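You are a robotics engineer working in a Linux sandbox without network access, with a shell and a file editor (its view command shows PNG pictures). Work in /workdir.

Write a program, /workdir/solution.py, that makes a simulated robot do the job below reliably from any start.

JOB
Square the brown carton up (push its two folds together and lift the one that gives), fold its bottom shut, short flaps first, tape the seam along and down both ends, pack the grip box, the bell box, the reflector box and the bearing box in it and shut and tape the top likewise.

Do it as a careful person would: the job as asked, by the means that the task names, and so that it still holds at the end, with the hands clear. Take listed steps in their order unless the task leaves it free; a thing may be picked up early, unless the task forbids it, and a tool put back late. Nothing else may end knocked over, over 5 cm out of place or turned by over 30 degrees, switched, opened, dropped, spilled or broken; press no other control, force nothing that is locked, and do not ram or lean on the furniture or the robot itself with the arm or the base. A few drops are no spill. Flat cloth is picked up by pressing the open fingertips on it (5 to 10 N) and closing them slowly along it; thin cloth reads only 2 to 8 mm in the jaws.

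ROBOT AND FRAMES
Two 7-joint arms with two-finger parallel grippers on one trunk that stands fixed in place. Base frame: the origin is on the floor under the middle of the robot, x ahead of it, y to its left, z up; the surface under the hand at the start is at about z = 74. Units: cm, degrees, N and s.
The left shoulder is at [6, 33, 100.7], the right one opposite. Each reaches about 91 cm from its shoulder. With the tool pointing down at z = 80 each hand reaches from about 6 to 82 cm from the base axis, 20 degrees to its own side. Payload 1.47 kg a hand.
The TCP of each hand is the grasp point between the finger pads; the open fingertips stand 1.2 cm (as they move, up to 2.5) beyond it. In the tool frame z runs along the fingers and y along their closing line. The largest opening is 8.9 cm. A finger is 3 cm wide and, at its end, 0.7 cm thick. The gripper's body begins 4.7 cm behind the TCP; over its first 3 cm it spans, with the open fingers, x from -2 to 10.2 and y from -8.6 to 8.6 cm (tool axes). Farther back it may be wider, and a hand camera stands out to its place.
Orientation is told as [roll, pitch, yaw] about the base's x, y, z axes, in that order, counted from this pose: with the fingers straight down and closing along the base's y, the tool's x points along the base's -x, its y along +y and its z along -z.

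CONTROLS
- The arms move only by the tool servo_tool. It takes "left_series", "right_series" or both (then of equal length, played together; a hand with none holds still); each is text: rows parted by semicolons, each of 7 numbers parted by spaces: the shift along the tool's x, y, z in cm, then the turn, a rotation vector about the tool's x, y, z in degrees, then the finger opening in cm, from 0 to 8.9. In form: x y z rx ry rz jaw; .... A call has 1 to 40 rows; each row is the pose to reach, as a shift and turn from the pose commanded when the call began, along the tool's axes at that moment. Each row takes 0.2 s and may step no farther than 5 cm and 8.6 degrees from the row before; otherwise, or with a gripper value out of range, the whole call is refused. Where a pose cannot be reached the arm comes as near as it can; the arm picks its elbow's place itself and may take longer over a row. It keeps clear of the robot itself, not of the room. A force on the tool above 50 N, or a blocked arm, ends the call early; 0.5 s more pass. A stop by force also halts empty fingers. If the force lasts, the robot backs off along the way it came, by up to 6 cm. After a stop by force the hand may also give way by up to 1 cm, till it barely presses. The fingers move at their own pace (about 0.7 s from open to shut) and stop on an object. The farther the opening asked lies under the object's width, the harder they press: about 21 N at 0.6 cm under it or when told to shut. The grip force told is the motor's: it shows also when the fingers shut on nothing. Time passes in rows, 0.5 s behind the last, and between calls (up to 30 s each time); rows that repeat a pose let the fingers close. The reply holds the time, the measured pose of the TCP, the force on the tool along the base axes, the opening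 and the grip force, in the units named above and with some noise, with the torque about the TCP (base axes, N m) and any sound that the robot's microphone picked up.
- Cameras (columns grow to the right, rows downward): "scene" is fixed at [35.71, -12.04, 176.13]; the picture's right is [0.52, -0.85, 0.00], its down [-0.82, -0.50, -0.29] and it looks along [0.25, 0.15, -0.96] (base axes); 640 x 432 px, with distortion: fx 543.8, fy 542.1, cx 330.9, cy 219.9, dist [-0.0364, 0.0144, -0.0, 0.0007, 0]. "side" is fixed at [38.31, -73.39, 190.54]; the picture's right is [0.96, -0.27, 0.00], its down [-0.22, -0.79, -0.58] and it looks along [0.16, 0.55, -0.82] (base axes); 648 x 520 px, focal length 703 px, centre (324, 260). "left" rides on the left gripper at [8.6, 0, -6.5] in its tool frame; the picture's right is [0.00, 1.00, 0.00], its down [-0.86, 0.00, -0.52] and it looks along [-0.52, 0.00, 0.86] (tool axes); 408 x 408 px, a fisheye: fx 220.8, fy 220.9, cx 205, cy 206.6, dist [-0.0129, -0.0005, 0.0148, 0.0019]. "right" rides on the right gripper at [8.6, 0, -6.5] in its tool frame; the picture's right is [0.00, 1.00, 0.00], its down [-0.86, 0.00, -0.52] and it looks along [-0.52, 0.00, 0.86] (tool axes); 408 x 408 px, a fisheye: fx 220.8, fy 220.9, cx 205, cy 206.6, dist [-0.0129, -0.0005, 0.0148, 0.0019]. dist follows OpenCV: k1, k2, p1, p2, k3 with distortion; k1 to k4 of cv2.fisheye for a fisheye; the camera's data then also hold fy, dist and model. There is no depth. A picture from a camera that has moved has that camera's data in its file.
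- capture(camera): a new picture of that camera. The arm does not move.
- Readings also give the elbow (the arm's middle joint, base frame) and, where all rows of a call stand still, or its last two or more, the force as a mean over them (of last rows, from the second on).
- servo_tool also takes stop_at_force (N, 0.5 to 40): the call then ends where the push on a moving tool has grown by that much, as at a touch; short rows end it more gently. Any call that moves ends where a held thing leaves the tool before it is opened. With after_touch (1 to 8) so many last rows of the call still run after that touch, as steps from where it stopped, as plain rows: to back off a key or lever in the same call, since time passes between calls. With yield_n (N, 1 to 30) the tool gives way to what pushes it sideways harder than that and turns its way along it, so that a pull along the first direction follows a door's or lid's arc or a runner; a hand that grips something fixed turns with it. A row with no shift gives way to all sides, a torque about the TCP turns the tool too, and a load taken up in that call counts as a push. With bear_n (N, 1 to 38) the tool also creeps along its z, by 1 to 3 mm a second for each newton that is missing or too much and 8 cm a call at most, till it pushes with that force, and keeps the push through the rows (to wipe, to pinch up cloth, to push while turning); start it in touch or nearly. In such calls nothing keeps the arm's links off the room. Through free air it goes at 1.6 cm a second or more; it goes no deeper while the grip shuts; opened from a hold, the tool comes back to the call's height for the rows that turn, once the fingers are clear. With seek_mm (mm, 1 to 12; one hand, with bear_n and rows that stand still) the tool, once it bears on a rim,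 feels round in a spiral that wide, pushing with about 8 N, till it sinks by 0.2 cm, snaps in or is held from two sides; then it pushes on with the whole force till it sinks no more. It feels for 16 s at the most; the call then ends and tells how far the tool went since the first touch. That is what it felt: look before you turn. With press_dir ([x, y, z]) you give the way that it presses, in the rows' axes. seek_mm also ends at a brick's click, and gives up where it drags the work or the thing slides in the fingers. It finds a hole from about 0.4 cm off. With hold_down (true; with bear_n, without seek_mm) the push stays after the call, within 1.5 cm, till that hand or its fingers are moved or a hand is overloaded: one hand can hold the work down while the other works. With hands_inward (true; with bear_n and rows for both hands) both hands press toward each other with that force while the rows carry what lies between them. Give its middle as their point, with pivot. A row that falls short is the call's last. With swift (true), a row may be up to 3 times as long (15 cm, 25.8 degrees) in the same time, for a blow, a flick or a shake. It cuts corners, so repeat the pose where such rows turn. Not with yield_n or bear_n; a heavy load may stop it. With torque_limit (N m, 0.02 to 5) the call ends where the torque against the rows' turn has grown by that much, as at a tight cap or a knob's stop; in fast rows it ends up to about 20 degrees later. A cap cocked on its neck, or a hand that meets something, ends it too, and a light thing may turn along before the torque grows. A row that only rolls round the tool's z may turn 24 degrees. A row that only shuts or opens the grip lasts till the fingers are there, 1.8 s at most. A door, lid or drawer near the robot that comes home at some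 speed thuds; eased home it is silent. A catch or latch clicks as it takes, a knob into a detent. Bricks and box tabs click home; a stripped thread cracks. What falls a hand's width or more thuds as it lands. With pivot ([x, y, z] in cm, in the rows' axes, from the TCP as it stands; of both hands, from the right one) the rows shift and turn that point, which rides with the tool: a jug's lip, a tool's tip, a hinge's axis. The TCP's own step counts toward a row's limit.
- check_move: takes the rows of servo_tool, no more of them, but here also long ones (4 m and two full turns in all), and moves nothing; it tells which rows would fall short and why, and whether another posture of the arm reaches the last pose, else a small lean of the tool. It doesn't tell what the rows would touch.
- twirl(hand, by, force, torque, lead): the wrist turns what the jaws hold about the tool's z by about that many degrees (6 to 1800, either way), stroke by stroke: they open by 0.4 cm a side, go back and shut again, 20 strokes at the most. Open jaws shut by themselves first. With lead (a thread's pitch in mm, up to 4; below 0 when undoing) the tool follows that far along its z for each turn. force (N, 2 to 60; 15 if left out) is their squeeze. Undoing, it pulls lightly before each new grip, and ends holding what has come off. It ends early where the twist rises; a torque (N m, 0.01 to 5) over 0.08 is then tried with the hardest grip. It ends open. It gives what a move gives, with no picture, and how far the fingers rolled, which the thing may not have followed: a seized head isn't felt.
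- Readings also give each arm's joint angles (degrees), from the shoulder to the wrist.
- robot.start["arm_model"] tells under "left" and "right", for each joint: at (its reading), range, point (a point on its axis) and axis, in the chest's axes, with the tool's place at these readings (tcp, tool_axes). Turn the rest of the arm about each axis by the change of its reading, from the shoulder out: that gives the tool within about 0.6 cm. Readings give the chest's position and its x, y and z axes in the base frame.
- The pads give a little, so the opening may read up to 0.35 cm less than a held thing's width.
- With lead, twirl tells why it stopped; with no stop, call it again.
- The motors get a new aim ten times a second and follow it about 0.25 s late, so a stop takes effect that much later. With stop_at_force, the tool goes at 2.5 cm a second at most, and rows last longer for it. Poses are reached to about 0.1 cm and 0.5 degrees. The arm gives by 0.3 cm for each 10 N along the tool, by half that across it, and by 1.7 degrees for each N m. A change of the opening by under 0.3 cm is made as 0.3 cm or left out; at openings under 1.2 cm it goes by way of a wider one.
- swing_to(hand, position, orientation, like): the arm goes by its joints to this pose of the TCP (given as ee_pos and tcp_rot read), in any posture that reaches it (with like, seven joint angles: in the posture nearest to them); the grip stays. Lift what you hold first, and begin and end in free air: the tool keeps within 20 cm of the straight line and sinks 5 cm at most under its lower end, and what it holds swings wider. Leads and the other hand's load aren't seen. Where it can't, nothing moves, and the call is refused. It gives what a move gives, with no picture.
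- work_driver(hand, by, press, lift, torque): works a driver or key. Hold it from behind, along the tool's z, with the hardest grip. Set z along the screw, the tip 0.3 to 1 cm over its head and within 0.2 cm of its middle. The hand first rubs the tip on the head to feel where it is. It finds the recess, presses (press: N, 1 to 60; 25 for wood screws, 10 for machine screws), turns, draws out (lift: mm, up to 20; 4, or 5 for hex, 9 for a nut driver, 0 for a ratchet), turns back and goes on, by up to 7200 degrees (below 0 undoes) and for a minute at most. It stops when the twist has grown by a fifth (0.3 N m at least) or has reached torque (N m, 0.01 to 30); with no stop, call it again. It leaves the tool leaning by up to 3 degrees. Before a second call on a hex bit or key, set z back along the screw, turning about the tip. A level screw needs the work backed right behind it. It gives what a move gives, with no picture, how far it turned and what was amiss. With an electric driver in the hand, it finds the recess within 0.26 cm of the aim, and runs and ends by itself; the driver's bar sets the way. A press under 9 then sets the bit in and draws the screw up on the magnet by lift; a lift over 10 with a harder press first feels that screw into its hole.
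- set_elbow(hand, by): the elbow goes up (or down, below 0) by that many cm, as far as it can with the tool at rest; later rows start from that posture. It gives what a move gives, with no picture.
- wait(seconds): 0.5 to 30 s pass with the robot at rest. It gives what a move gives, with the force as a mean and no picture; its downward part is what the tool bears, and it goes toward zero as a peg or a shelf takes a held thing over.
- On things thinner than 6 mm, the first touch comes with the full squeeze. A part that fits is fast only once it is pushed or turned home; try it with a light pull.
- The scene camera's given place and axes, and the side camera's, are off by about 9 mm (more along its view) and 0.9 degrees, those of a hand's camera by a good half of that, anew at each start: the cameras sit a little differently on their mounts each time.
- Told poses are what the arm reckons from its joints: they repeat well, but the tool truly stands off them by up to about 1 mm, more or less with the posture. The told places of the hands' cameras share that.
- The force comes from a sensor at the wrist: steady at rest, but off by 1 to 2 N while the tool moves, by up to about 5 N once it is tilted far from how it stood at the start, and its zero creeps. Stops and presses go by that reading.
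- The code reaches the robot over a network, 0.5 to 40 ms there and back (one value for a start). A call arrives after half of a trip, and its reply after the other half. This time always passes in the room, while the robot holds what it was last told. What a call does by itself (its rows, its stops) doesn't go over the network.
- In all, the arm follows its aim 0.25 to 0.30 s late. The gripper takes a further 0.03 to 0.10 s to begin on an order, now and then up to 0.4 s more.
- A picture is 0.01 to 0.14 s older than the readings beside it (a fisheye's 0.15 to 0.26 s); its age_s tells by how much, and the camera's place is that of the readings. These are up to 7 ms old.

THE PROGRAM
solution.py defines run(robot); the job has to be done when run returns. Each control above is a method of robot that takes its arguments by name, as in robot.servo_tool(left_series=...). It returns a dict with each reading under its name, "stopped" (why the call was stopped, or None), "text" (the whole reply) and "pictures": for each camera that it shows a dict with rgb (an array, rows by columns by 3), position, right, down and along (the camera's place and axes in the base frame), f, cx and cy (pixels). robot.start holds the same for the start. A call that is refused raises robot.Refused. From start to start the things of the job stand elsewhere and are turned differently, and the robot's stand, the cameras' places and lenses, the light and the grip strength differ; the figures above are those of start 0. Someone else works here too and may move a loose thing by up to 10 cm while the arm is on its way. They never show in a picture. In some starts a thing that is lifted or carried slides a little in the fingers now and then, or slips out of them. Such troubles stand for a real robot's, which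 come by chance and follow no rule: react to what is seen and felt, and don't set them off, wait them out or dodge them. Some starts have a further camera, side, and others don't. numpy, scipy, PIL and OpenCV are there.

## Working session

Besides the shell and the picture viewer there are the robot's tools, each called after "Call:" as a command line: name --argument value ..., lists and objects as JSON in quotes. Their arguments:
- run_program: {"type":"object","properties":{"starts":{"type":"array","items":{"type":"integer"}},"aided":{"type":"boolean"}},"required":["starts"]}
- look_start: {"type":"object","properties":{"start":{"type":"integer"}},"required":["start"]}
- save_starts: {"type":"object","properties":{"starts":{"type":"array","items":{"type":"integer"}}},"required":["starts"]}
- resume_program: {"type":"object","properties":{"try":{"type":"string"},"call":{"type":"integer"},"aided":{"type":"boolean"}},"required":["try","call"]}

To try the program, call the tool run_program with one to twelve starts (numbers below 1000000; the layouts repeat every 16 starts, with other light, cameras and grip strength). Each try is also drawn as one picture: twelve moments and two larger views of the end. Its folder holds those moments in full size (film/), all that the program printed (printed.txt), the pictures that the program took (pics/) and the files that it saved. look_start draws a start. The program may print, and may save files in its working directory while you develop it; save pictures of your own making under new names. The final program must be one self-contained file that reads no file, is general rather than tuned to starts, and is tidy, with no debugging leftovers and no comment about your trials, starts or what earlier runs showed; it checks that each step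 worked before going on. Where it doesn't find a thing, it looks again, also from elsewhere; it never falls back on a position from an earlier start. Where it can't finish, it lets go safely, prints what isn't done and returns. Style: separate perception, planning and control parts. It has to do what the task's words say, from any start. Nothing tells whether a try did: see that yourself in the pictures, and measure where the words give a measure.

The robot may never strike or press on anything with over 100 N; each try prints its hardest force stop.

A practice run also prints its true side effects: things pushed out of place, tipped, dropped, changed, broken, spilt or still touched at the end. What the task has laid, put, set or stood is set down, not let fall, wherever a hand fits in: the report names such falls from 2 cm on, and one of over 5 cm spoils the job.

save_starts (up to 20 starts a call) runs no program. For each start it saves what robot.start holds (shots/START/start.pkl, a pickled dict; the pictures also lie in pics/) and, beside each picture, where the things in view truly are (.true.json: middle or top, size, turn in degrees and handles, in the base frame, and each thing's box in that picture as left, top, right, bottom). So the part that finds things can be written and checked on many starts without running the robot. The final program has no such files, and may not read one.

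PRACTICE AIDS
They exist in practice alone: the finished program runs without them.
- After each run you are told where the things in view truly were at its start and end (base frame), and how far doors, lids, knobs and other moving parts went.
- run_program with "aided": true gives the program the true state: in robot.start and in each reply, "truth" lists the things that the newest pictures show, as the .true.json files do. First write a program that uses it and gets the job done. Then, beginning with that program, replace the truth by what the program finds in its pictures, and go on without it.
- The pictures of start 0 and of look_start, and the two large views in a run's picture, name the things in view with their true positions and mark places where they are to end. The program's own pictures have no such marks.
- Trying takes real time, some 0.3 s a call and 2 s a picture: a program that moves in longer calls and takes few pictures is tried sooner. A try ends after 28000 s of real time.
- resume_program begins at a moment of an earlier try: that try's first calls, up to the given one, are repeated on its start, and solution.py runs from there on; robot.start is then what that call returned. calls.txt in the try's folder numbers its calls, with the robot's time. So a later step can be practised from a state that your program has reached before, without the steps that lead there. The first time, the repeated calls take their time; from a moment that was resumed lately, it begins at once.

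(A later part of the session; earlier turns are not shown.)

```bash
cd /workdir; cat dev/src/a_geo.py dev/src/b_model.py
```

```text
"""Squares up a flat carton, tapes its bottom, packs four boxes in it and tapes its top.

Parts: geometry, perception, planning, control, and the job that strings them together.
Lengths are in cm, angles in degrees and forces in N; all places are in the base frame.
"""
import contextlib
import math
import re
from collections import namedtuple

import cv2
import numpy as np
from scipy.optimize import least_squares
from scipy.spatial.transform import Rotation

# ======================================================================================
# Geometry
# ======================================================================================

X, Y, Z = np.eye(3)
HANDS = ('left', 'right')
SIDE = {'left': 1, 'right': -1}
TOOL_DOWN = np.diag([-1.0, 1.0, -1.0])

Pose = namedtuple('Pose', 'p R jaw')


class Failed(Exception):
    """A step did not work."""


def vec(*values):
    return np.array(values, float)


def unit(v):
    return np.asarray(v, float) / np.linalg.norm(v)


def level(v):
    return np.asarray(v, float) * [1, 1, 0]


def cos(angle):
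    return math.cos(math.radians(angle))


def sin(angle):
    return math.sin(math.radians(angle))


def heading(angle):
    return vec(cos(angle), sin(angle), 0)


def bearing(v):
    return math.degrees(math.atan2(v[1], v[0]))


def wrap(angle, period=360):
    return (angle + period / 2) % period - period / 2


def rot(axis, angle):
    return Rotation.from_rotvec(unit(axis) * math.radians(angle)).as_matrix()


def turn_between(start, end):
    """The rotation vector from one orientation to another, in the axes of the first."""
    return Rotation.from_matrix(start.T @ end).as_rotvec(degrees=True)


def turned(R, turn):
    return R @ Rotation.from_rotvec(turn, degrees=True).as_matrix()


def axes_from(z, x):
    """Right-handed axes with this z, and x as near to the given one as it can be."""
    z = unit(z)
    x = unit(x - z * (x @ z))
    return np.column_stack([x, np.cross(z, x), z])


def shifted(pose, shift):
    return pose._replace(p=pose.p + shift)


def steps(start, end, size):
    """Even steps from start (left out) to end, none larger than size."""
    return np.linspace(start, end, max(1, math.ceil(abs(end - start) / size)) + 1)[1:]


def span(a, b, stride, twist):
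    """How many steps of this length and this turn lie between two poses."""
    return max(np.linalg.norm(b.p - a.p) / stride, np.linalg.norm(turn_between(a.R, b.R)) / twist)


def thinned(poses, stride, twist):
    """The first pose, the last, and between them those that are about a step apart."""
    kept = [poses[0]]
    for pose, following in zip(poses[1:], poses[2:]):
        if span(kept[-1], following, stride, twist) > 1:
            kept.append(pose)
    return kept + [poses[-1]]


def between(start, poses, stride, twist):
    """Poses along straight lines through the given ones; a dict of lists, in step for all hands."""
    rows = {hand: [] for hand in poses}
    for goals in zip(*poses.values()):
        ends = {hand: (rows[hand][-1] if rows[hand] else start[hand], goal) for hand, goal in zip(poses, goals)}
        count = max(1, *(math.ceil(span(a, b, stride, twist)) for a, b in ends.values()))
        for hand, (a, b) in ends.items():
            turn = turn_between(a.R, b.R)
            rows[hand] += [Pose(a.p + k * (b.p - a.p), turned(a.R, k * turn), b.jaw)
                           for k in np.arange(1, count + 1) / count]
    return rows


# ======================================================================================
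# Geometry: the things, as sets of blocks
# ======================================================================================

TABLE = 74.0
CARD = 0.35
LONG, SHORT = 20.0, 14.0
LONG_HINGE, SHORT_HINGE = 4.85, 4.45
FLAP = 7.0
FOLD = (LONG + SHORT) / 2

Block = namedtuple('Block', 'centre axes half')
Tint = namedtuple('Tint', 'hue spread saturation')


class Spot(namedtuple('Spot', 'x y yaw')):
    """Where a thing lies on the table; its own frame has its origin on the floor under it."""

    @property
    def centre(self):
        return vec(self.x, self.y, 0)

    def point(self, local):
        return self.centre + local @ rot(Z, self.yaw).T

    def pose(self, local):
        return Pose(self.point(local.p), rot(Z, self.yaw) @ local.R, local.jaw)

    def facing(self, yaw, period=180):
        """The same spot of a symmetric thing, with the yaw that is nearest to the given one."""
        return self._replace(yaw=yaw + wrap(self.yaw - yaw, period))

    def toward(self, other, share):
        return Spot(*(np.add(self, share * np.subtract(other, self))))

    def apart(self, other):
        """How far points 10 cm from the middle of a thing move from this spot to the other."""
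        return np.linalg.norm(self.centre - other.centre) + 10 * abs(math.radians(self.yaw - other.yaw))


def block(centre, x, y, half):
    return Block(centre, np.column_stack([x, y, np.cross(x, y)]), vec(*half))


def carton_blocks(corner, upper=(0, 0, 0, 0), lower=(0, 0, 0, 0)):
    """The carton as a tube along z with its long walls along x, one corner opened to the given angle.

    upper and lower are the angles of the flaps at its two ends, going round from the short wall at +x.
    """
    slant = vec(-cos(corner), sin(corner), 0) * SHORT
    corners = [k * LONG / 2 * X + m * slant / 2 for k, m in ((1, -1), (1, 1), (-1, 1), (-1, -1))]
    blocks = []
    for i, start in enumerate(corners):
        wall = corners[(i + 1) % 4] - start
        along, length = unit(wall), np.linalg.norm(wall)
        out = np.cross(along, Z)
        middle = start + wall / 2 + out * CARD / 2
        hinge = LONG_HINGE if i % 2 else SHORT_HINGE
        blocks.append(block(middle, along, Z, (length / 2, hinge, CARD / 2)))
        for up, angle in ((Z, upper[i]), (-Z, lower[i])):
            way = up * cos(angle) - out * sin(angle)
            blocks.append(block(middle + up * hinge + way * FLAP / 2, along, way,
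                                (length / 2 - 0.25, FLAP / 2, CARD / 2)))
    return blocks


def placed(blocks, R, shift):
    return [Block(R @ b.centre + shift, R @ b.axes, b.half) for b in blocks]


def rest_height(blocks, R):
    """How high the blocks' origin is when they rest on the table, turned by R."""
    return TABLE - min(R[2] @ b.centre - np.abs(R[2] @ b.axes) @ b.half for b in blocks)


def rectangle(length, width, count=9):
    """Points on the table round a rectangle about the origin."""
    ks = np.linspace(-0.5, 0.5, count)
    return np.array([(length * i, width * j, TABLE) for i in ks for j in ks if 0.5 in (abs(i), abs(j))])


class Carton(namedtuple('Carton', 'x y yaw corner right_flap left_flap short_flaps lower_flaps attitude')):
    """The carton as it rests on the table: its spot, the angles of its corner and flaps, and which way up it is.

    The two long flaps and the short flaps named are those at its upper end.
    """

    @property
    def spot(self):
        return Spot(*self[:3])

    @property
    def middle(self):
        return wall_middle(self.lower_flaps > 0)

    @property
    def is_flared(self):
        return self.lower_flaps > 0 and self.short_flaps == 0 and max(self.left_flap, self.right_flap) < -45

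    def at(self, spot):
        return self._replace(**spot._asdict())

    def with_flaps(self, short, long):
        return self._replace(short_flaps=short, right_flap=long, left_flap=long)

    def blocks(self):
        upper = self.short_flaps, self.right_flap, self.short_flaps, self.left_flap
        blocks, R = carton_blocks(self.corner, upper, (self.lower_flaps,) * 4), rot(Z, self.yaw) @ self.attitude
        return placed(blocks, R, vec(self.x, self.y, rest_height(blocks, R)))

    def shape(self, *values):
        """Its blocks with other values in its first fields."""
        return Carton(*values, *self[len(values):]).blocks()


LYING, STANDING = rot(X, 90), np.eye(3)
FLAT_CARTON = Carton(0, 0, 90, 2, 0, 0, 0, 0, LYING)


def wall_middle(closed_below):
    """The height of the walls' middle for a carton that stands on its shut bottom or on its open flaps."""
    return TABLE + LONG_HINGE + (CARD / 2 + 0.1 if closed_below else FLAP + 0.05)


def top_of(middle):
    """The height of the shut flaps over walls with this middle."""
    return middle + LONG_HINGE + 0.25


def box_blocks(x, y, yaw, *size, floor):
    return [Block(vec(x, y, floor + size[2] / 2), rot(Z, yaw), vec(*size) / 2)]


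def gap_beside(thing, points):
    """How near the points come to an upright block, seen from above."""
    return (np.abs((points - thing.centre) @ thing.axes) - thing.half)[:, :2].max(1).min()


def gun_blocks(x, y, yaw):
    """The red parts of the tape gun as it lies on its side: the handle, about x, y, and the hub of the roll."""
    handle = [block(vec(0.6, 0, 2.9), X, Y, (6.5, 1.1, 1.2))]
    hub = [block(HUB - 0.2 * Z, heading(a), heading(a + 90), (HUB_RADIUS, HUB_RADIUS / 5, 0.2))
           for a in np.arange(8) * 22.5]
    return placed(handle + hub, rot(Z, yaw), vec(x, y, TABLE))


HUB, HUB_RADIUS, ROLL_RADIUS = vec(13.0, 2.6, 5.5), 3.7, 5.35
ROLLER, ROLLER_RADIUS = vec(23.1, -3.3, 2.9), 1.2
HANDLE_WIDTH, GUN_HEIGHT = 2.2, 5.8
GUN_DISCS = [(x, 0, 1.4) for x in range(-5, 8, 2)] + [(*HUB[:2], ROLL_RADIUS), (7.5, 3, 1.8), (20, -1.2, 2),
                                                      (*ROLLER[:2], 1.5)]

CARTON_TINT = Tint(31, 5, (0.27, 0.6))
GUN_TINT = Tint(3, 11, (0.35, 1.0))


class Box(namedtuple('Box', 'name size tint')):
    def attitudes(self):
        """Its length, width and height as it stands, and then as it lies on its other faces."""
        return list(dict.fromkeys((*np.delete(self.size, up), self.size[up]) for up in (2, 1, 0)))


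BOXES = (Box('grip box', vec(10.4, 4.8, 3.0), Tint(123, 28, (0.17, 1.0))),
         Box('bell box', vec(5.4, 5.4, 4.0), Tint(214, 14, (0.25, 1.0))),
         Box('reflector box', vec(6.6, 4.4, 2.6), Tint(25, 7, (0.5, 1.0))),
         Box('bearing box', vec(4.6, 4.6, 3.0), Tint(48, 8, (0.42, 1.0))))
TRAY, TRAY_FLOOR, CARTON_FLOOR = vec(28, 21), TABLE + 0.4, TABLE + 2 * CARD
```

```bash
cd /workdir; cat dev/src/h_gun.py
```

```text
# ======================================================================================
# Control: the tape gun
# ======================================================================================

class TapeGun:
    """Takes the tape gun with the right hand, rolls it along a track and lays it down where it was."""

    STICKS_AT = 4.4

    def __init__(self, arms, eyes, plan):
        self.arms, self.eyes, self.plan = arms, eyes, plan
        self.as_grasped, self.slip = None, np.zeros(4)
        self.zeros, self.shift = {}, -0.3 * X
        self.ends_taped = set()

    @property
    def is_held(self):
        return self.arms.aim['right'].jaw == 0 and -0.6 < self.arms.width('right') - HANDLE_WIDTH < 1.5

    def _seen(self):
        picture, hand = self.eyes.picture('right'), self.arms.pose('right')
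        axes = hand.R @ GRASP.R.T
        return hub_fit(picture, hand.p - axes @ GRASP.p, axes)

    def gauge(self):
        """Measures how the gun has slid and turned between the pads."""
        if not self.is_held:
            raise Failed('the tape gun has slipped out of the hand')
        self.slip = (self._seen() - self.as_grasped) * [1, 0, 1, 1]
        print('  slip', np.round(self.slip, 2), 'grasp', np.round(self.as_grasped, 2), DEV.gun(self.arms))  #DEV

    def move(self, poses, stride=2.0, twist=5.0, **options):
        """Moves the hand so that the gun comes where it would with no slip at these poses."""
        return self.arms.move(stride, twist, right=[slipped(pose, self.slip) for pose in poses], **options)

    def take(self):
        self.arms.move(**self.plan['near'])
        self.arms.feel_in(self.plan['down'])
        self.arms.grip(right=0.0)
        if not self.is_held:
            raise Failed('the handle is not between the fingers')
        self.arms.wait(0.4)
        self.as_grasped = self._seen()
        self.move(self.plan['tip']['right'] + self.plan['away']['right'], rest=2)
        self.gauge()

    def put_back(self):
        if self.is_held and self.as_grasped is not None:
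            self.move(self.plan['away']['right'], rest=2)
            with contextlib.suppress(Failed):
                self.gauge()
            self.move(self.plan['tip']['right'][::-1], 1.0, rest=2)
            print('  laid', self.arms.load('right'))  #DEV
        if self.arms.aim['right'].jaw == 0:
            self.arms.grip(right=5.0)
        self.arms.move(1.5, right=shifted(self.arms.aim['right'], -12 * self.arms.aim['right'].R[:, 2]))

    def weigh(self, poses, pitches):
        """Reads the force in free air at each pitch, since the sensor's zero changes with it."""
        for pose, pitch in zip(poses, pitches):
            self.move([pose], rest=4)
            self.zeros[pitch] = self.arms.force('right')

    def _load(self, pitch):
        pitches = sorted(self.zeros)
        return self.arms.force('right') - [np.interp(pitch, pitches, part)
                                           for part in zip(*map(self.zeros.get, pitches))]

    def roll(self, spot, stations):
        """Rolls through the stations, going on from each only when the roller presses hard enough there.

        An end of the carton counts as taped when tape is heard to come off the roll there.
        """
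        for station in stations:
            give, heard = roller_give(station.pitch), self.arms.sounds.count('rip')
            for _ in range(6):
                centre = station.centre + self.shift - give @ station.normal * station.push
                self.move([spot.pose(roller_pose(centre, station.pitch))], 0.7, 3.0, rest=3)
                load = self._load(station.pitch) @ rot(Z, spot.yaw)
                felt = load @ station.normal
                print('    roll', np.round(station.centre[::2], 1), round(station.pitch), 'F', np.round(load, 1), 'n %.1f' % felt, 'shift', np.round(self.shift[::2], 2), 'w', self.arms.width('right'), self.arms.sounds.count('rip') - heard, 'L', np.round(self.arms.load('left'), 1), DEV.roller(self, spot))  #DEV
                lack = np.clip(station.push - felt, -3, 3)
                self.shift -= station.normal * 0.7 * lack * (station.normal @ give @ station.normal)
                if felt > self.STICKS_AT:
                    break
                if np.abs(self.shift).max() > 2 or not self.is_held:
                    raise Failed('the roller does not meet the carton')
            else:
                raise Failed('the roller does not press on the carton')
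            if abs(station.normal[0]) == 1 and self.arms.sounds.count('rip') > heard:
                self.ends_taped.add(station.normal[0])
        self.shift *= Z
```

```bash
cd /workdir; cat dev/src/e_plan.py | sed -n 1,330p
```

```text
# ======================================================================================
# Planning: the hands' paths for each step
# ======================================================================================
# A plan maps the names of its stages to the poses of each hand in that stage. It is drawn up in the frame
# of the thing that is worked on. A carton's x runs along its long walls, to the end that the left hand takes.

def finger_length(jaw):
    """How far the fingertips stand beyond the TCP."""
    return math.sqrt(5.5 ** 2 - (jaw / 2 - 0.85) ** 2) - 2.95


def hand_points(jaw):
    """Points on the outside of a hand, in its tool frame."""
    tip, half = finger_length(jaw), jaw / 2
    link = [np.interp(jaw, (0, 5, 8.9), values) for values in ((5.1, 7.2, 8.4), (-3.7, -5.1, -6.8))]
    side = [(x, half + y, tip + z) for x in (-1.5, 1.5) for y, z in ((0.7, 0), (1.3, -1.2), (1.3, -4.3))]
    side += [(-0.8, *link), (0.8, *link), (-2, 4.7, -4.7), (3.3, 4.7, -4.7), (-3.2, 4.5, -12), (3.7, 4.5, -12),
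             (-5.6, 1.6, -8), (-5.6, 1.6, -12), (9.3, 1.3, -6.5), (11, 1.3, -8.3), (-3, 3, -18), (3, 3, -18),
             (-4, 4, -25), (4, 4, -25)]
    return np.vstack([side, np.multiply(side, [1, -1, 1])])


def touching(point, normal, R, jaw=0.0):
    """The pose in which the fingertips, centred over point, just touch the plane with that normal."""
    stand_off = 1.5 * abs(R[:, 0] @ normal) + (jaw / 2 + 0.65) * abs(R[:, 1] @ normal)
    return Pose(point + stand_off * normal - finger_length(jaw) * R[:, 2], R, jaw)


def leaning(toward, lean, camera):
    """Tool axes with the fingers down, the wrist leaning toward one side and the camera on another."""
    return axes_from(-Z * cos(lean) - toward * sin(lean), camera)


def tipped(pose, toward, angle):
    """The pose with its wrist tipped toward a side, about the pads."""
    R = rot(np.cross(Z, toward), angle) @ pose.R
    return Pose(pose.p + 1.5 * (pose.R[:, 2] - R[:, 2]), R, pose.jaw)


def both(pose_of, values):
    """A stage with pose_of(hand, *value) for each hand and value."""
    return {hand: [pose_of(hand, *value) for value in values] for hand in HANDS}


def plan_at(spot, plan):
    return {name: {hand: [spot.pose(pose) for pose in poses] for hand, poses in stage.items()}
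            for name, stage in plan.items()}


def paths_of(*plans):
    paths = {}
    for plan in plans:
        for stage in plan.values():
            for hand, poses in stage.items():
                paths.setdefault(hand, []).extend(poses)
    return paths


def offset(stage, shifts):
    return {hand: [shifted(pose, shifts[hand]) for pose in poses] for hand, poses in stage.items()}


def slide_plans(start, goal):
    """Two fingertips press on the flat carton and slide it from one spot to another (in the base frame)."""
    def plan(lean):
        def pose(hand, share, up):
            toward = heading(180 - 25 * SIDE[hand])
            point = start.toward(goal, share).point(vec(10 * SIDE[hand], 0, TABLE + 2 * CARD + up))
            return touching(point, Z, leaning(toward, lean, -toward))

        return {'over': both(pose, [(0, 11)]), 'near': both(pose, [(0, 1.5)]), 'press': both(pose, [(0, 0)]),
                'slide': both(pose, [(k, 0) for k in np.linspace(0, 1, 13)]), 'away': both(pose, [(1, 9)])}

    return [plan(lean) for lean in (10, 22, 34)]


def stop_pose(fold, corner, push=0.0):
    """The left fingers as a stop at the carton's low fold; they lean away as the wall rises."""
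    lean = np.interp(corner, (30, 95), (4, 45))
    R = leaning(X, lean, -Y)
    edge = vec(fold + CARD * sin(min(corner, 90)) - push, 0, TABLE + 0.12 + 1.3 * sin(lean))
    return Pose(edge + 0.65 * (X * cos(lean) - Z * sin(lean)) - finger_length(0) * R[:, 2], R, 0.0)


def high_fold(fold, corner):
    return vec(fold - LONG - SHORT * cos(corner) - CARD * sin(corner), 0, TABLE + CARD + SHORT * sin(corner))


def lift_pose(fold, corner, push=0.0):
    """The right fingers against the fold that rises."""
    R = leaning(-X, 4, -Y)
    edge = high_fold(fold, corner) + X * (push + 1.3 * min(cos(corner), 0)) - Z * np.interp(corner, (2, 40), (0.65, 1.3))
    return Pose(edge - 0.65 * X - finger_length(0) * R[:, 2], R, 0.0)


def cradle_pose(fold, corner, down=0.0, inward=0.0):
    """The right fingers astride the fold that rises, so that they can take it on past square."""
    jaw, lean = 5.0, np.interp(corner, (100, 150), (25, 8))
    R = leaning(-X, lean, -Y)
    over = jaw / cos(lean) if corner < 90 - lean else jaw * (cos(lean) + sin(lean) * cos(corner) / sin(corner))
    tip = high_fold(fold, corner) + X * (max(over, 3.0) + inward) + Z * (CARD - down)
    return Pose(tip - jaw / 2 * (X * cos(lean) + Z * sin(lean)) - finger_length(jaw) * R[:, 2], R, jaw)


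OPENING_SHIFT = 11.0


def opening_plan(squeeze=1.8):
    """Pushes the flat carton's folds together and lifts the right one, while both move to the right."""
    def pose(hand, corner, push, up=0.0):
        fold = FOLD - OPENING_SHIFT * (1 - cos(min(corner, 90)))
        return shifted((stop_pose if hand == 'left' else lift_pose)(fold, corner, push), up * Z)

    def arc(corners):
        return both(pose, [(c, np.interp(c, (8, 15, 25, 70), (squeeze, 0.6, 0.2, 0))) for c in corners])

    back = [lift_pose(FOLD - OPENING_SHIFT, corner) for corner in steps(100, 30, 7)]
    return {'over': both(pose, [(2, -1.3, 11)]), 'near': both(pose, [(2, -1.3, 2)]), 'down': both(pose, [(2, -1.3)]),
            'push': both(pose, [(2, 1.0)]), 'give': arc(steps(2, 20, 0.75)), 'raise': arc(steps(20, 100, 4)),
            'ease': {'right': back},
            'away': {'left': [shifted(pose('left', 100, -2), 10 * Z)], 'right': [shifted(back[-1], 9 * Z - 2 * X)]}}


def overbend_plan(fold, corner):
    """Bends the half open carton well past square, so that it springs back to square."""
    def pose(hand, angle):
        down = np.interp(angle, (50, 95, 110, 135), (0, 0.5, 0.5, 0.3))
        return stop_pose(fold, angle) if hand == 'left' else cradle_pose(fold, angle, down)

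    def beside(gap, up):
        return {'left': [shifted(stop_pose(fold, corner, -gap), up * Z)],
                'right': [cradle_pose(fold, corner, -up, -gap)]}

    last = cradle_pose(fold, 88, -0.2)
    return {'over': beside(1.5, 10), 'near': beside(1.5, 3), 'down': beside(1, 0),
            'raise': both(pose, [(c,) for c in [corner, *steps(corner, 95, 4)]]),
            'leave': {'left': [shifted(pose('left', 95), shift) for shift in (vec(3, 0, 2), vec(9, 0, 16))]},
            'bend': {'right': [pose('right', c) for c in steps(95, 136, 4)]},
            'ease': {'right': [cradle_pose(fold, c, -0.2) for c in steps(132, 88, 4)]},
            'away': {'right': [shifted(last, 8 * Z - 4 * X)]}}


def tumble_plan(blocks, attitude, out, half, grasp, tilt, first, cameras):
    """Both hands squeeze two opposite walls and turn the carton a quarter round about the line between them.

    out is the left wall's normal and grasp a point of the carton on that line. The hands stand tilt degrees
    off the line, at first toward the direction that lies first degrees round from straight up.
    """
    def pose(hand, share, gap, up):
        normal, lean, camera = out * SIDE[hand], rot(out, first + share * 90) @ Z, cameras[hand]
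        R, turn = axes_from(-normal * cos(tilt) - lean * sin(tilt), camera * lean), rot(out, share * 90) @ attitude
        tips = (rest_height(blocks, turn) + up) * Z + turn @ grasp + normal * (half + gap)
        return Pose(tips - finger_length(5) * R[:, 2] - 1.5 * camera * R[:, 0], R, 5.0)

    return {'over': both(pose, [(0, 3, 10)]), 'near': both(pose, [(0, 2, 0)]),
            'squeeze': both(pose, [(0, -0.6, 0)]),
            'turn': both(pose, [(k, -0.6, 1.0) for k in np.linspace(0, 1, 19)]),
            'lower': both(pose, [(1, -0.6, 0)]), 'loose': both(pose, [(1, 2, 0)]), 'away': both(pose, [(1, 4, 10)])}


def stand_up_plans():
    return [tumble_plan(carton_blocks(90), LYING, X, LONG / 2 + CARD, 0 * Z, tilt, first, dict.fromkeys(HANDS, -1))
            for tilt in (35, 45) for first in (-45, -57)]


ON_END = rot(-Y, 90)


def flip_plans(attitude):
    """A quarter turn for the carton with one end shut; on its way, its open end points to the robot."""
    grasp = -2.2 * Z * (attitude is ON_END)
    return [tumble_plan(carton_blocks(90, (90,) * 4), attitude, -Y, SHORT / 2 + CARD, grasp, tilt, first,
                        {'left': camera, 'right': -1})
            for tilt in (35, 45) for first in (-50, -62, -72) for camera in (-1, 1)]


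def flap_pose(hinge, out, R, angle, radius=4.8, gap=0.0, inside=False):
    """Closed fingertips on a flap that has turned inward by angle about its hinge."""
    normal = (out * cos(angle) + Z * sin(angle)) * (-1 if inside else 1)
    return touching(hinge + (Z * cos(angle) - out * sin(angle)) * radius + normal * (CARD / 2 + gap), normal, R)


def folding_plan(pose, start, end, back):
    """Both hands take their flaps from start to end and let them come back; pose(hand, angle, radius, gap)."""
    ease = both(pose, [(angle,) for angle in steps(end, back, 8)])
    return {'over': both(pose, [(start, 11, 2.5)]), 'near': both(pose, [(start, 4.8, 1.8)]),
            'fold': both(pose, [(angle,) for angle in steps(start - 15, end, 5)]), 'ease': ease,
            'away': {hand: [shifted(poses[-1], 8 * Z)] for hand, poses in ease.items()}}


def short_flap_plans(middle):
    """Bends the short flaps far in, so that they rest level. The first plan is for a carton that stands
    crosswise; in the others the right hand reaches over it to the far flap."""
    def plan(leans, twists, aside):
        def pose(hand, angle, *more):
            out = X * SIDE[hand]
            R = leaning(out, np.interp(angle, (0, 90, 150), leans[hand]), rot(Z, twists[hand]) @ out)
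            R = rot(X, aside * SIDE[hand]) @ R
            return flap_pose(out * (LONG + CARD) / 2 + Z * (middle + SHORT_HINGE), out, R, angle, *more)
        return folding_plan(pose, 0, 151, 70)

    return [plan(dict.fromkeys(HANDS, (20, 25, 20)), dict.fromkeys(HANDS, 0), 0),
            *[plan({'left': (25, 32, 22), 'right': leans}, {'left': 30, 'right': 0}, 8)
              for leans in ((-12, 0, 0), (-22, -5, -5), (-32, -10, -10))]]


def long_hinge(hand, middle):
    out = -Y * SIDE[hand]
    return out * (SHORT + CARD) / 2 + Z * (middle + LONG_HINGE), out


def long_flap_plans(middle, start):
    def plan(toward):
        def pose(hand, *more):
            hinge, out = long_hinge(hand, middle)
            return flap_pose(hinge, out, axes_from(-Z - 0.9 * out - toward[hand] * X, -X), *more)
        return folding_plan(pose, start, 95, 35)

    return [plan({'left': left, 'right': right}) for left, right in ((0, 0), (0.45, 0), (0.3, 0.3))]


def flare_plans(middle):
    """Bends the long flaps outward, which gives a hand room inside the carton."""
    def plan(toward):
        def pose(hand, angle, radius=5.5, gap=0.0):
            hinge, out = long_hinge(hand, middle)
            return flap_pose(hinge, out, axes_from(-Z - 0.5 * out - toward[hand] * X, -X), angle, radius, gap, True)
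        ease = both(pose, [(angle,) for angle in steps(-105, -35, 8)])
        return {'over': both(pose, [(0, 11, 1.2)]), 'near': both(pose, [(0, 5.5, 1.0)]),
                'fold': both(pose, [(angle,) for angle in steps(5, -105, 5)]), 'ease': ease,
                'away': {hand: [shifted(poses[-1], 8 * Z)] for hand, poses in ease.items()}}

    return [plan({'left': left, 'right': right}) for left, right in ((0, 0), (0.4, 0), (0.3, 0.3))]


def pinch_pose(middle, up=0.0, jaw=0.0):
    """The right hand's grip on the upright long flap on its side."""
    return Pose(vec(0, (SHORT + CARD) / 2, middle + LONG_HINGE + FLAP - 1.4 + up), axes_from(-Z, -X), jaw)


def pinch_plan(middle, way):
    """Takes the standing carton by a flap along these spots (in the base frame)."""
    return {'over': {'right': [way[0].pose(pinch_pose(middle, 7, 4.5))]},
            'down': {'right': [way[0].pose(pinch_pose(middle, 0, 4.5))]},
            'slide': {'right': [spot.pose(pinch_pose(middle)) for spot in way]},
            'away': {'right': [way[-1].pose(pinch_pose(middle, up, 4.5)) for up in (0, 7)]}}


def hold_plans(top, along, bearings):
    """The left hand's open fingertips press both long flaps flat; its wrist leans toward one of the bearings."""
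    def plan(toward):
        R = leaning(toward, 48, -toward)
        over, near, press = (touching(vec(along, 0, top + up), Z, R, 6.0) for up in (11, 5.5, -1.7))
        return {'over': {'left': [over]}, 'near': {'left': [near]}, 'press': {'left': [press]},
                'away': {'left': [shifted(near, toward * 4), shifted(over, toward * 10)]}}

    return [plan(heading(angle)) for angle in bearings]


def first_hold_plans(top):
    return hold_plans(top, 4.5, (-25, 0, -45, 20))


def second_hold_plans(top):
    return hold_plans(top, -3.0, (-65, -45, -85))


# The right hand takes the gun by the front of its handle and at a slant, which gives the pads most leverage.
GRASP = Pose(vec(4.6, 0, 3.1), axes_from(-Z, X) @ rot(Y, 25), 0.0)
GUN_POINTS = np.array([(x + r * cos(a), y + r * sin(a), z) for x, y, r in ((*HUB[:2], ROLL_RADIUS), (*ROLLER[:2], 1.2))
                       for a in range(0, 360, 45) for z in (0, GUN_HEIGHT)])
FIRST_PITCH, LAST_PITCHES = 72, (28, 34, 40)
HELD_GUN = (GUN_POINTS - GRASP.p) @ GRASP.R


def holding(axes, point, place):
    """The hand's pose when the gun has these axes and this point of it is at that place."""
    return Pose(place + axes @ (GRASP.p - point), axes @ GRASP.R, 0.0)


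def slipped(pose, slip):
    """The hand's pose that makes up for the gun's slip: its shift and its pitch, in its own axes."""
    wanted = pose.R @ GRASP.R.T
    axes = wanted @ rot(Y, -slip[3])
    return Pose(pose.p - wanted @ GRASP.p + axes @ (GRASP.p - slip[:3]), axes @ GRASP.R, pose.jaw)


def rolling_axes(pitch):
    """The gun's axes as it is drawn along x, its handle leading and pitch degrees up."""
    return axes_from(Y, -X * cos(pitch) - Z * sin(pitch))


def gun_plans():
    """Takes the gun and tips it up about the rim of its roller; held flat, it would twist out of the pads."""
    def plan(swivel, share):
        turn = turn_between(np.eye(3), rot(Z, 180 + swivel) @ rolling_axes(35))
        foot, tipping = level(ROLLER), []
        for k in np.linspace(0, share, 17):
            axes = turned(np.eye(3), k * turn)
            rise = ROLLER_RADIUS * math.hypot(*axes[2, :2]) - 0.2 * (k > 0)
            tipping.append(holding(axes, foot, foot + Z * (TABLE + rise)))
        grasp = tipping[0]._replace(jaw=5.0)
        return {'over': {'right': [shifted(grasp, -16 * grasp.R[:, 2])]},
                'near': {'right': [shifted(grasp, -5 * grasp.R[:, 2])]}, 'down': {'right': [grasp]},
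                'tip': {'right': tipping}, 'away': {'right': [shifted(tipping[-1], 9 * Z - 3 * X)]}}

    return [plan(swivel, share) for swivel, share in ((0, 0.75), (-15, 0.72), (15, 0.75), (-30, 0.68), (-45, 0.66),
                                                      (-30, 0.6))]


Station = namedtuple('Station', 'centre normal pitch push')


def tape_track(top, last_pitch):
    """The roller's stations up the far end, along the seam and down the near end, in three stretches.

    It pushes less on the ends, where more would prise the gun out of the jaws.
    """
    def station(along, height, angle, pitch, push):
        normal = vec(sin(angle), 0, cos(angle))
        return Station(vec(along, 0, top - 0.5 + height) + 1.8 * normal, normal, pitch, push)

    end = LONG / 2 - 0.25
    first = [station(-end, height, -90, FIRST_PITCH, 5.2) for height in np.linspace(-5, 0, 7)]
    first += [station(-end, 0, angle, FIRST_PITCH, 5.8) for angle in (-65, -40, -20)]
    first += [station(along, 0, 0, FIRST_PITCH, 7.5) for along in (-end, -8, -6, -4)]
    seam = [station(along, 0, 0, np.interp(along, (-4, 8), (FIRST_PITCH, last_pitch)), 6.5) for along in range(-2, 9, 2)]
    last = [station(end, 0, angle, last_pitch, 5.2) for angle in (0, 22, 45, 68)]
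```

```bash
cd /workdir; cat dev/src/e_plan.py | sed -n 330,630p
```

```text
    last = [station(end, 0, angle, last_pitch, 5.2) for angle in (0, 22, 45, 68)]
    last += [station(end, height, 90, last_pitch, 5.2) for height in np.linspace(0, -5, 7)]
    return first, seam, last


def roller_pose(centre, pitch):
    return holding(rolling_axes(pitch), ROLLER, centre)


def roller_give(pitch):
    """How far the arm lets the roller give for each newton; most of it is the wrist's turning."""
    across = np.cross(Y, rolling_axes(pitch) @ (ROLLER - GRASP.p))
    return 0.03 * np.eye(3) + 5e-4 * np.outer(across, across)


def tape_plans(top):
    def plan(last_pitch):
        track = sum(tape_track(top, last_pitch), [])
        start, end = track[0].centre - 1.5 * X, track[-1].centre + 1.5 * X
        beside = vec(0, 17, top + 6)
        return {'beside': {'right': [roller_pose(beside, last_pitch), roller_pose(beside, FIRST_PITCH)]},
                'near': {'right': [roller_pose(place, FIRST_PITCH) for place in (vec(start[0], 0, top + 8), start)]},
                'roll': {'right': [roller_pose(station.centre, station.pitch) for station in track]},
                'away': {'right': [roller_pose(place, last_pitch) for place in (end, vec(end[0], 0, top + 4))]
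                         + [roller_pose(beside, 50)]}}

    return [plan(pitch) for pitch in LAST_PITCHES]


# The hand fits in only near the carton's middle, so a box that belongs at an end is set down there and pushed on.
# The tall bell box stays in the middle, out of the short flaps' way.
Slot = namedtuple('Slot', 'set_at across home')
SLOTS = {'grip box': Slot(-1.5, 0.3, -7.2), 'bell box': Slot(0.2, -3.6, None),
         'reflector box': Slot(1.5, 3.0, 7.1), 'bearing box': Slot(0.0, 3.0, None)}
FLARE = 58


def box_pose(box, tilt, floor, jaw):
    """The hand on a box, in the box's frame: the jaws close along y and the fingers tilt toward x."""
    R = leaning(-X, tilt, X)
    return Pose(Z * (floor + box.size[2] - 0.8) - (finger_length(box.size[1]) - 0.9) * R[:, 2], R, jaw)


def pick_plan(box, tilt, spot, toward, lean):
    """Takes a box from its spot (in the base frame); the wrist leans toward the shoulder, and more so higher up."""
    down = tipped(spot.pose(box_pose(box, tilt, TRAY_FLOOR, box.size[1] + 2.0)), toward, lean)
    near, over = shifted(down, 3.5 * Z), tipped(shifted(down, 19 * Z), toward, 12)
    return {'over': {'left': [over]}, 'near': {'left': [near]}, 'down': {'left': [down]},
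            'lift': {'left': [pose._replace(jaw=0.0) for pose in (near, over)]}}


def put_plan(box, tilt, roll, place):
    """Sets a box down at a place in the carton; the wrist rolls toward the robot, and leans more higher up."""
    def pose(up, jaw=0.0):
        return tipped(place.pose(box_pose(box, tilt, CARTON_FLOOR + up, jaw)), X, roll)

    loose = box.size[1] + 0.9
    above = tipped(pose(18.5), X - Y, 14)
    stages = {'above': [above], 'in': [pose(6.5)], 'set': [pose(box.size[1] / 2 * sin(roll))],
              'rise': [pose(3.2, loose)], 'away': [pose(6.5, loose), above._replace(jaw=loose)]}
    return {name: {'left': poses} for name, poses in stages.items()}


def push_plan(thing, home):
    """Closed fingers push a box, given as its block, along the carton's floor to its home."""
    def pose(x, up):
        R = rot(Y, max(0, 12 - 3 * x)) @ leaning(-Y, np.clip(14 + 3.8 * across, 0, 26), Y)
        return Pose(vec(x, across, CARTON_FLOOR + 1.4 + up) - finger_length(0) * R[:, 2], R, 0.0)

    way, (start, across, _) = np.sign(home), thing.centre
    half = np.abs(thing.axes[0]) @ thing.half
    behind, end, over = start - way * (half + 2.1), home - way * (half + 0.9), tipped(pose(0, 18), X - Y, 10)
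    stages = {'over': [over], 'near': [pose(0, 7), pose(behind, 3)], 'down': [pose(behind, 0)], 'push': [pose(end, 0)],
              'away': [pose(end - 2 * way, 0.5), pose(0, 5), over]}
    return {name: {'left': poses} for name, poses in stages.items()}


def free_places(box, packed):
    """Places to set a box down in the carton beside the packed blocks, each after its cost."""
    def cost(place):
        points = np.vstack([place.point(body), place.point(fingers), place._replace(x=slot.home or place.x).point(body)])
        gap = min([(SHORT - length) / 2 - abs(place.y)] + [gap_beside(thing, points) for thing in packed])
        return 4 * math.exp(-gap / 0.3) + min(abs(place.y - slot.across), 3) + abs(place.x - slot.set_at) / 2

    slot, (length, width, _) = SLOTS[box.name], box.size
    body, fingers = rectangle(length, width), rectangle(3, width + 3.2)
    places = [min((Spot(x, y, 90) for y in np.arange(-28, 29) * 0.15), key=cost) for x in np.arange(-2, 2.1, 0.5)]
    return [(cost(place), place) for place in places]


def room_inside(plan):
    """How near the left hand comes to the walls of the open carton and to its flaps, the long ones flared."""
    poses = [plan[name]['left'][0] for name in ('set', 'rise', 'in')]
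    points = np.vstack([pose.p + hand_points(poses[1].jaw) @ pose.R.T for pose in poses])
    above = points[:, 2] - wall_middle(True) - LONG_HINGE
    beside = SHORT / 2 - np.abs(points[:, 1])
    beside = np.maximum(np.maximum(beside, beside * cos(FLARE) + above * sin(FLARE)), above - FLAP * cos(FLARE))
    return min(beside.min(), np.maximum(LONG / 2 - np.abs(points[:, 0]), above - FLAP).min())


def put_choices(box, tilt, places):
    """The ways to put a box in with the hand at this tilt, each after its cost."""
    for roll in (0, 8):
        plans = [put_plan(box, tilt, roll, place) for _, place in places]
        costs = [cost + 4 * math.exp(-room_inside(plan) / 0.5) for (cost, _), plan in zip(places, plans)]
        if min(costs) < 9:
            yield min(costs) + tilt / 60 + roll / 10, plans[np.argmin(costs)]


def inside_view():
    """The left hand's camera looks straight down into the carton."""
    return view_pose(vec(1, -1, CARTON_FLOOR + 29), vec(0, 0, CARTON_FLOOR), Y)


# ======================================================================================
# Planning: where to work, and which way
# ======================================================================================

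HERE = Spot(0, 0, 0)
SHUT_SIZE, FLARED_SIZE = vec(LONG + 0.7, SHORT + 0.7, 20), vec(LONG + 0.7, SHORT + 0.7 + 2 * FLAP * sin(FLARE), 14)


def swept(poses, held=None):
    """Points on a hand at these poses, and on what it carries (given in its tool frame)."""
    return np.vstack([pose.p + part @ pose.R.T for pose in poses for part in (hand_points(pose.jaw), held)
                      if part is not None])


def key_poses(plan, hand):
    return [pose for stage in plan.values() for poses in [stage.get(hand, [])] for pose in poses[:0:-4] + poses[:1]]


def berth(points, size, spots):
    """The cost of the points' nearness to a carton of this size, for each of its spots."""
    spots, points = np.atleast_2d(spots), points[points[:, 2] < TABLE + size[2] + 1]
    local = (points[:, :2] @ [1, 1j] - spots[:, :2] @ [[1], [1j]]) * np.exp(-1j * np.radians(spots[:, 2:]))
    apart = np.maximum(np.abs(local.real) - size[0] / 2, np.abs(local.imag) - size[1] / 2).min(1, initial=5)
    return 10 * np.exp(-np.maximum(apart, -3) / 0.7)


class Planner:
    """Weighs plans by the arms' reach and by how near they come to other things."""

    def __init__(self, models, bench):
        self.models, self.bench = models, bench

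    def crowding(self, points, spots, ignore=()):
        return 20 * np.exp(-self.bench.clearance(points, spots, ignore) / 0.7)

    def overhang(self, points, spots):
        reach = (np.exp(1j * np.radians(spots[:, 2:])) * (points[:, :2] @ [1, 1j])).real.min(1)
        return np.exp(np.minimum(self.bench.edge - spots[:, 0] - reach, 9))

    def cost(self, plan, spots, held=None, ignore=()):
        """The plan's cost at each of the spots."""
        spots = np.atleast_2d(np.asarray(spots, float))
        turns = Rotation.from_euler('z', spots[:, 2:], degrees=True).as_matrix()
        total = np.zeros(len(spots))
        for hand in HANDS:
            poses = key_poses(plan, hand)
            if poses:
                places, pointing = (np.einsum('nij,mj->nmi', turns, part)
                                    for part in ([pose.p for pose in poses], [pose.R[:, 2] for pose in poses]))
                spare = self.models[hand].spare(places + level(spots)[:, None], pointing).min(1)
                total += 6 * np.exp(-np.maximum(spare, -12) / 1.2) + self.crowding(swept(poses, held), spots, ignore)
        return total

    def least(self, plans, spots, **more):
        """The cost of the best of the plans at each spot; the earlier ones are preferred."""
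        return np.min([self.cost(plan, spots, **more) + 0.1 * i for i, plan in enumerate(plans)], 0)

    def cheapest(self, costs, plans_of):
        """The number of the cheapest option, counting the joints' strain over its plans in the base frame."""
        best, least = None, 100
        for i in np.argsort(costs)[:30]:
            if costs[i] < least:
                strain = sum(self.models[hand].posture(path)[1] for hand, path in paths_of(*plans_of(i)).items())
                if strain < 40 and costs[i] + strain < least:
                    best, least = i, costs[i] + strain
        print('  costs', np.round(costs, 1) if len(costs) < 14 else '', 'chose', best, round(least, 1))  #DEV
        if best is None:
            raise Failed('it is out of reach')
        return best

    def rank(self, plans, spot, then=(), **more):
        """The number of the best of the plans at a spot, with those that the hands follow after it."""
        costs = [self.cost(plan, spot, **more)[0] + 0.1 * i for i, plan in enumerate(plans)]
        return self.cheapest(costs, lambda i: (plan_at(spot, plans[i]), *then))

    def choose(self, plans, spot, **more):
        """The best of the plans, in the base frame."""
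        return plan_at(spot, plans[self.rank(plans, spot, **more)])

    def _search(self, cost, low, high):
        """The spot of least cost within these bounds, by ever finer grids."""
        best, half = np.add(low, high) / 2, np.subtract(high, low) / 2
        for count in (13, 7):
            grid = np.stack(np.meshgrid(*[np.linspace(-1, 1, count)] * 3), -1).reshape(-1, 3)
            spots = np.clip(best + grid * half, low, high)
            best, half = spots[cost(spots).argmin()], half * 2 / (count - 1)
        return Spot(*best)

    def opening_spot(self, flat):
        """Where the flat carton is best squared, stood up and has its short flaps folded."""
        fold = FOLD - OPENING_SHIFT
        outline = rectangle(2 * FOLD, 2 * (LONG_HINGE + FLAP))
        opening, overbend, stand_ups = opening_plan(), overbend_plan(fold, 30), stand_up_plans()
        shorts = short_flap_plans(wall_middle(False))[:1]

        def cost(spots):
            tube = spots + [(fold - LONG / 2) * heading(yaw) for yaw in spots[:, 2]]
            parts = [self.cost(opening, spots), self.cost(overbend, spots), self.least(stand_ups, tube),
                     self.least(shorts, tube), self.overhang(rectangle(LONG + 2, SHORT + 2), tube),
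                     self.crowding(outline, spots),
                     np.max([self.crowding(outline, flat + k * (spots - flat)) for k in (0.25, 0.5, 0.75)], 0) / 4,
                     np.array([flat.apart(Spot(*spot)) for spot in spots]) / 10]
            self.parts = parts  #DEV
            return sum(parts)

        best = self._search(cost, (self.bench.edge + 7, flat.y - 12, 70), (self.bench.edge + 25, flat.y + 12, 130))
        stay, move = cost(np.array([flat, best]))
        print('opening spot', np.round([flat, best], 1).tolist(), np.round(self.parts, 1).T.tolist())  #DEV
        return flat if stay < move + 1.5 else best

    def work_spot(self, near, spots_of):
        """Where the carton is best taped, turned over and packed, with the other things at their spots."""
        middles = wall_middle(False), wall_middle(True)
        steps_there = [flip_plans(STANDING), flip_plans(ON_END), flare_plans(middles[1]), short_flap_plans(middles[1]),
                       long_flap_plans(middles[0], 0), long_flap_plans(middles[1], -FLARE),
                       first_hold_plans(top_of(middles[0])), second_hold_plans(top_of(middles[0]))]
        tapes = [tape_plans(top_of(middle)) for middle in middles]
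        pushes = [push_plan(*box_blocks(slot.set_at, slot.across, 90, *box.size, floor=0), slot.home)
                  for box in BOXES for slot in [SLOTS[box.name]] if slot.home]

        def cost(spots):
            parts = [self.least(plans, spots) for plans in steps_there]
            parts += [self.least(plans, spots, held=HELD_GUN, ignore=['tape gun']) for plans in tapes]
            parts += [np.min([costs for costs, _ in self._takings(spots_of['tape gun'], spots)], 0)]
            parts += [np.min([costs for costs, *_ in self._packings(box, spots_of[box.name], (), spots)], 0)
                      for box in BOXES]
            parts += [self.cost(plan, spots, ignore=self.bench.layers) for plan in pushes]
            parts += [self.overhang(rectangle(LONG + 3, SHORT + 3), spots),
                      self.crowding(rectangle(LONG + 4, SHORT + 1), spots)]
            self.parts = parts  #DEV
            return sum(parts)

        best = self._search(cost, (self.bench.edge + 9, near.y - 14, 175), (self.bench.edge + 27, near.y + 16, 223))
        cost(np.array([best])); print('work spot', np.round(best, 1), np.round(self.parts, 1).T.tolist())  #DEV
        return best

    def _takings(self, spot, cartons):
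        """The ways to take the gun from its spot, each after its costs for these spots of the carton."""
        for i, plan in enumerate(plan_at(spot, plan) for plan in gun_plans()):
            yield (self.cost(plan, HERE, HELD_GUN, ['tape gun']) + 0.1 * i
                   + berth(swept(key_poses(plan, 'right'), HELD_GUN), SHUT_SIZE, cartons)), plan

    def taking(self, spot, carton, then):
        """The best plan to take the gun from its spot, with the plan that the hand follows after it."""
        costs, plans = zip(*self._takings(spot, carton.spot))
        return plans[self.cheapest(np.ravel(costs), lambda i: (plans[i], then))]

    def _picks(self, box, tilt, spot, cartons):
        """The ways to pick a box up at this tilt, each after its costs for these spots of the carton."""
        toward = level(self.models['left'].shoulder - spot.centre)
        for turn in range(0, 360, 90 if box.size[0] == box.size[1] else 180):
            plans = [pick_plan(box, tilt, spot._replace(yaw=spot.yaw + turn), toward, lean) for lean in (0, 6, 12)]
            costs = [self.cost(plan, HERE, ignore=['tray', box.name])[0] + 0.7 * i for i, plan in enumerate(plans)]
            plan = plans[np.argmin(costs)]
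            yield min(costs) + berth(swept(key_poses(plan, 'left')), FLARED_SIZE, cartons), plan

    def _packings(self, box, spot, packed, cartons):
        """The pairs of plans to pick a box up and put it in, each after its costs for these spots of the carton."""
        places = free_places(box, packed)
        for tilt in range(0, 29, 4):
            puts = [(room + self.cost(plan, cartons, ignore=self.bench.layers), plan)
                    for room, plan in put_choices(box, tilt, places)]
            for picking, pick in self._picks(box, tilt, spot, cartons) if puts else ():
                yield from ((picking + putting, pick, put) for putting, put in puts)

    def packing(self, box, spot, packed, carton):
        """The best plans to pick a box up (in the base frame) and to put it in (in the carton's)."""
        options = list(self._packings(box, spot, packed, carton.spot))
        if not options:
            raise Failed('there is no room for it')
        best = self.cheapest([costs[0] for costs, *_ in options],
                             lambda i: (options[i][1], plan_at(carton.spot, options[i][2])))
        return options[best][1:]

    def way(self, start, goal):
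        """Spots by which the standing carton is slid and turned from start to goal, clear of other things."""
        shares = np.linspace(0, 1, 16)
        ways = [np.array([Spot(*start.toward(goal, k ** late)[:2], start.toward(goal, k).yaw) for k in shares])
                + np.sin(np.pi * shares)[:, None] * [0, aside, 0] for late in (1, 3, 0.4) for aside in (0, -3, 3)]
        outline = rectangle(LONG + 1, SHORT + 1)
        costs = [(self.crowding(outline, way) + self.overhang(outline, way)).sum() + 0.2 * i for i, way in enumerate(ways)]
        return [Spot(*spot) for spot in ways[np.argmin(costs)]]
```

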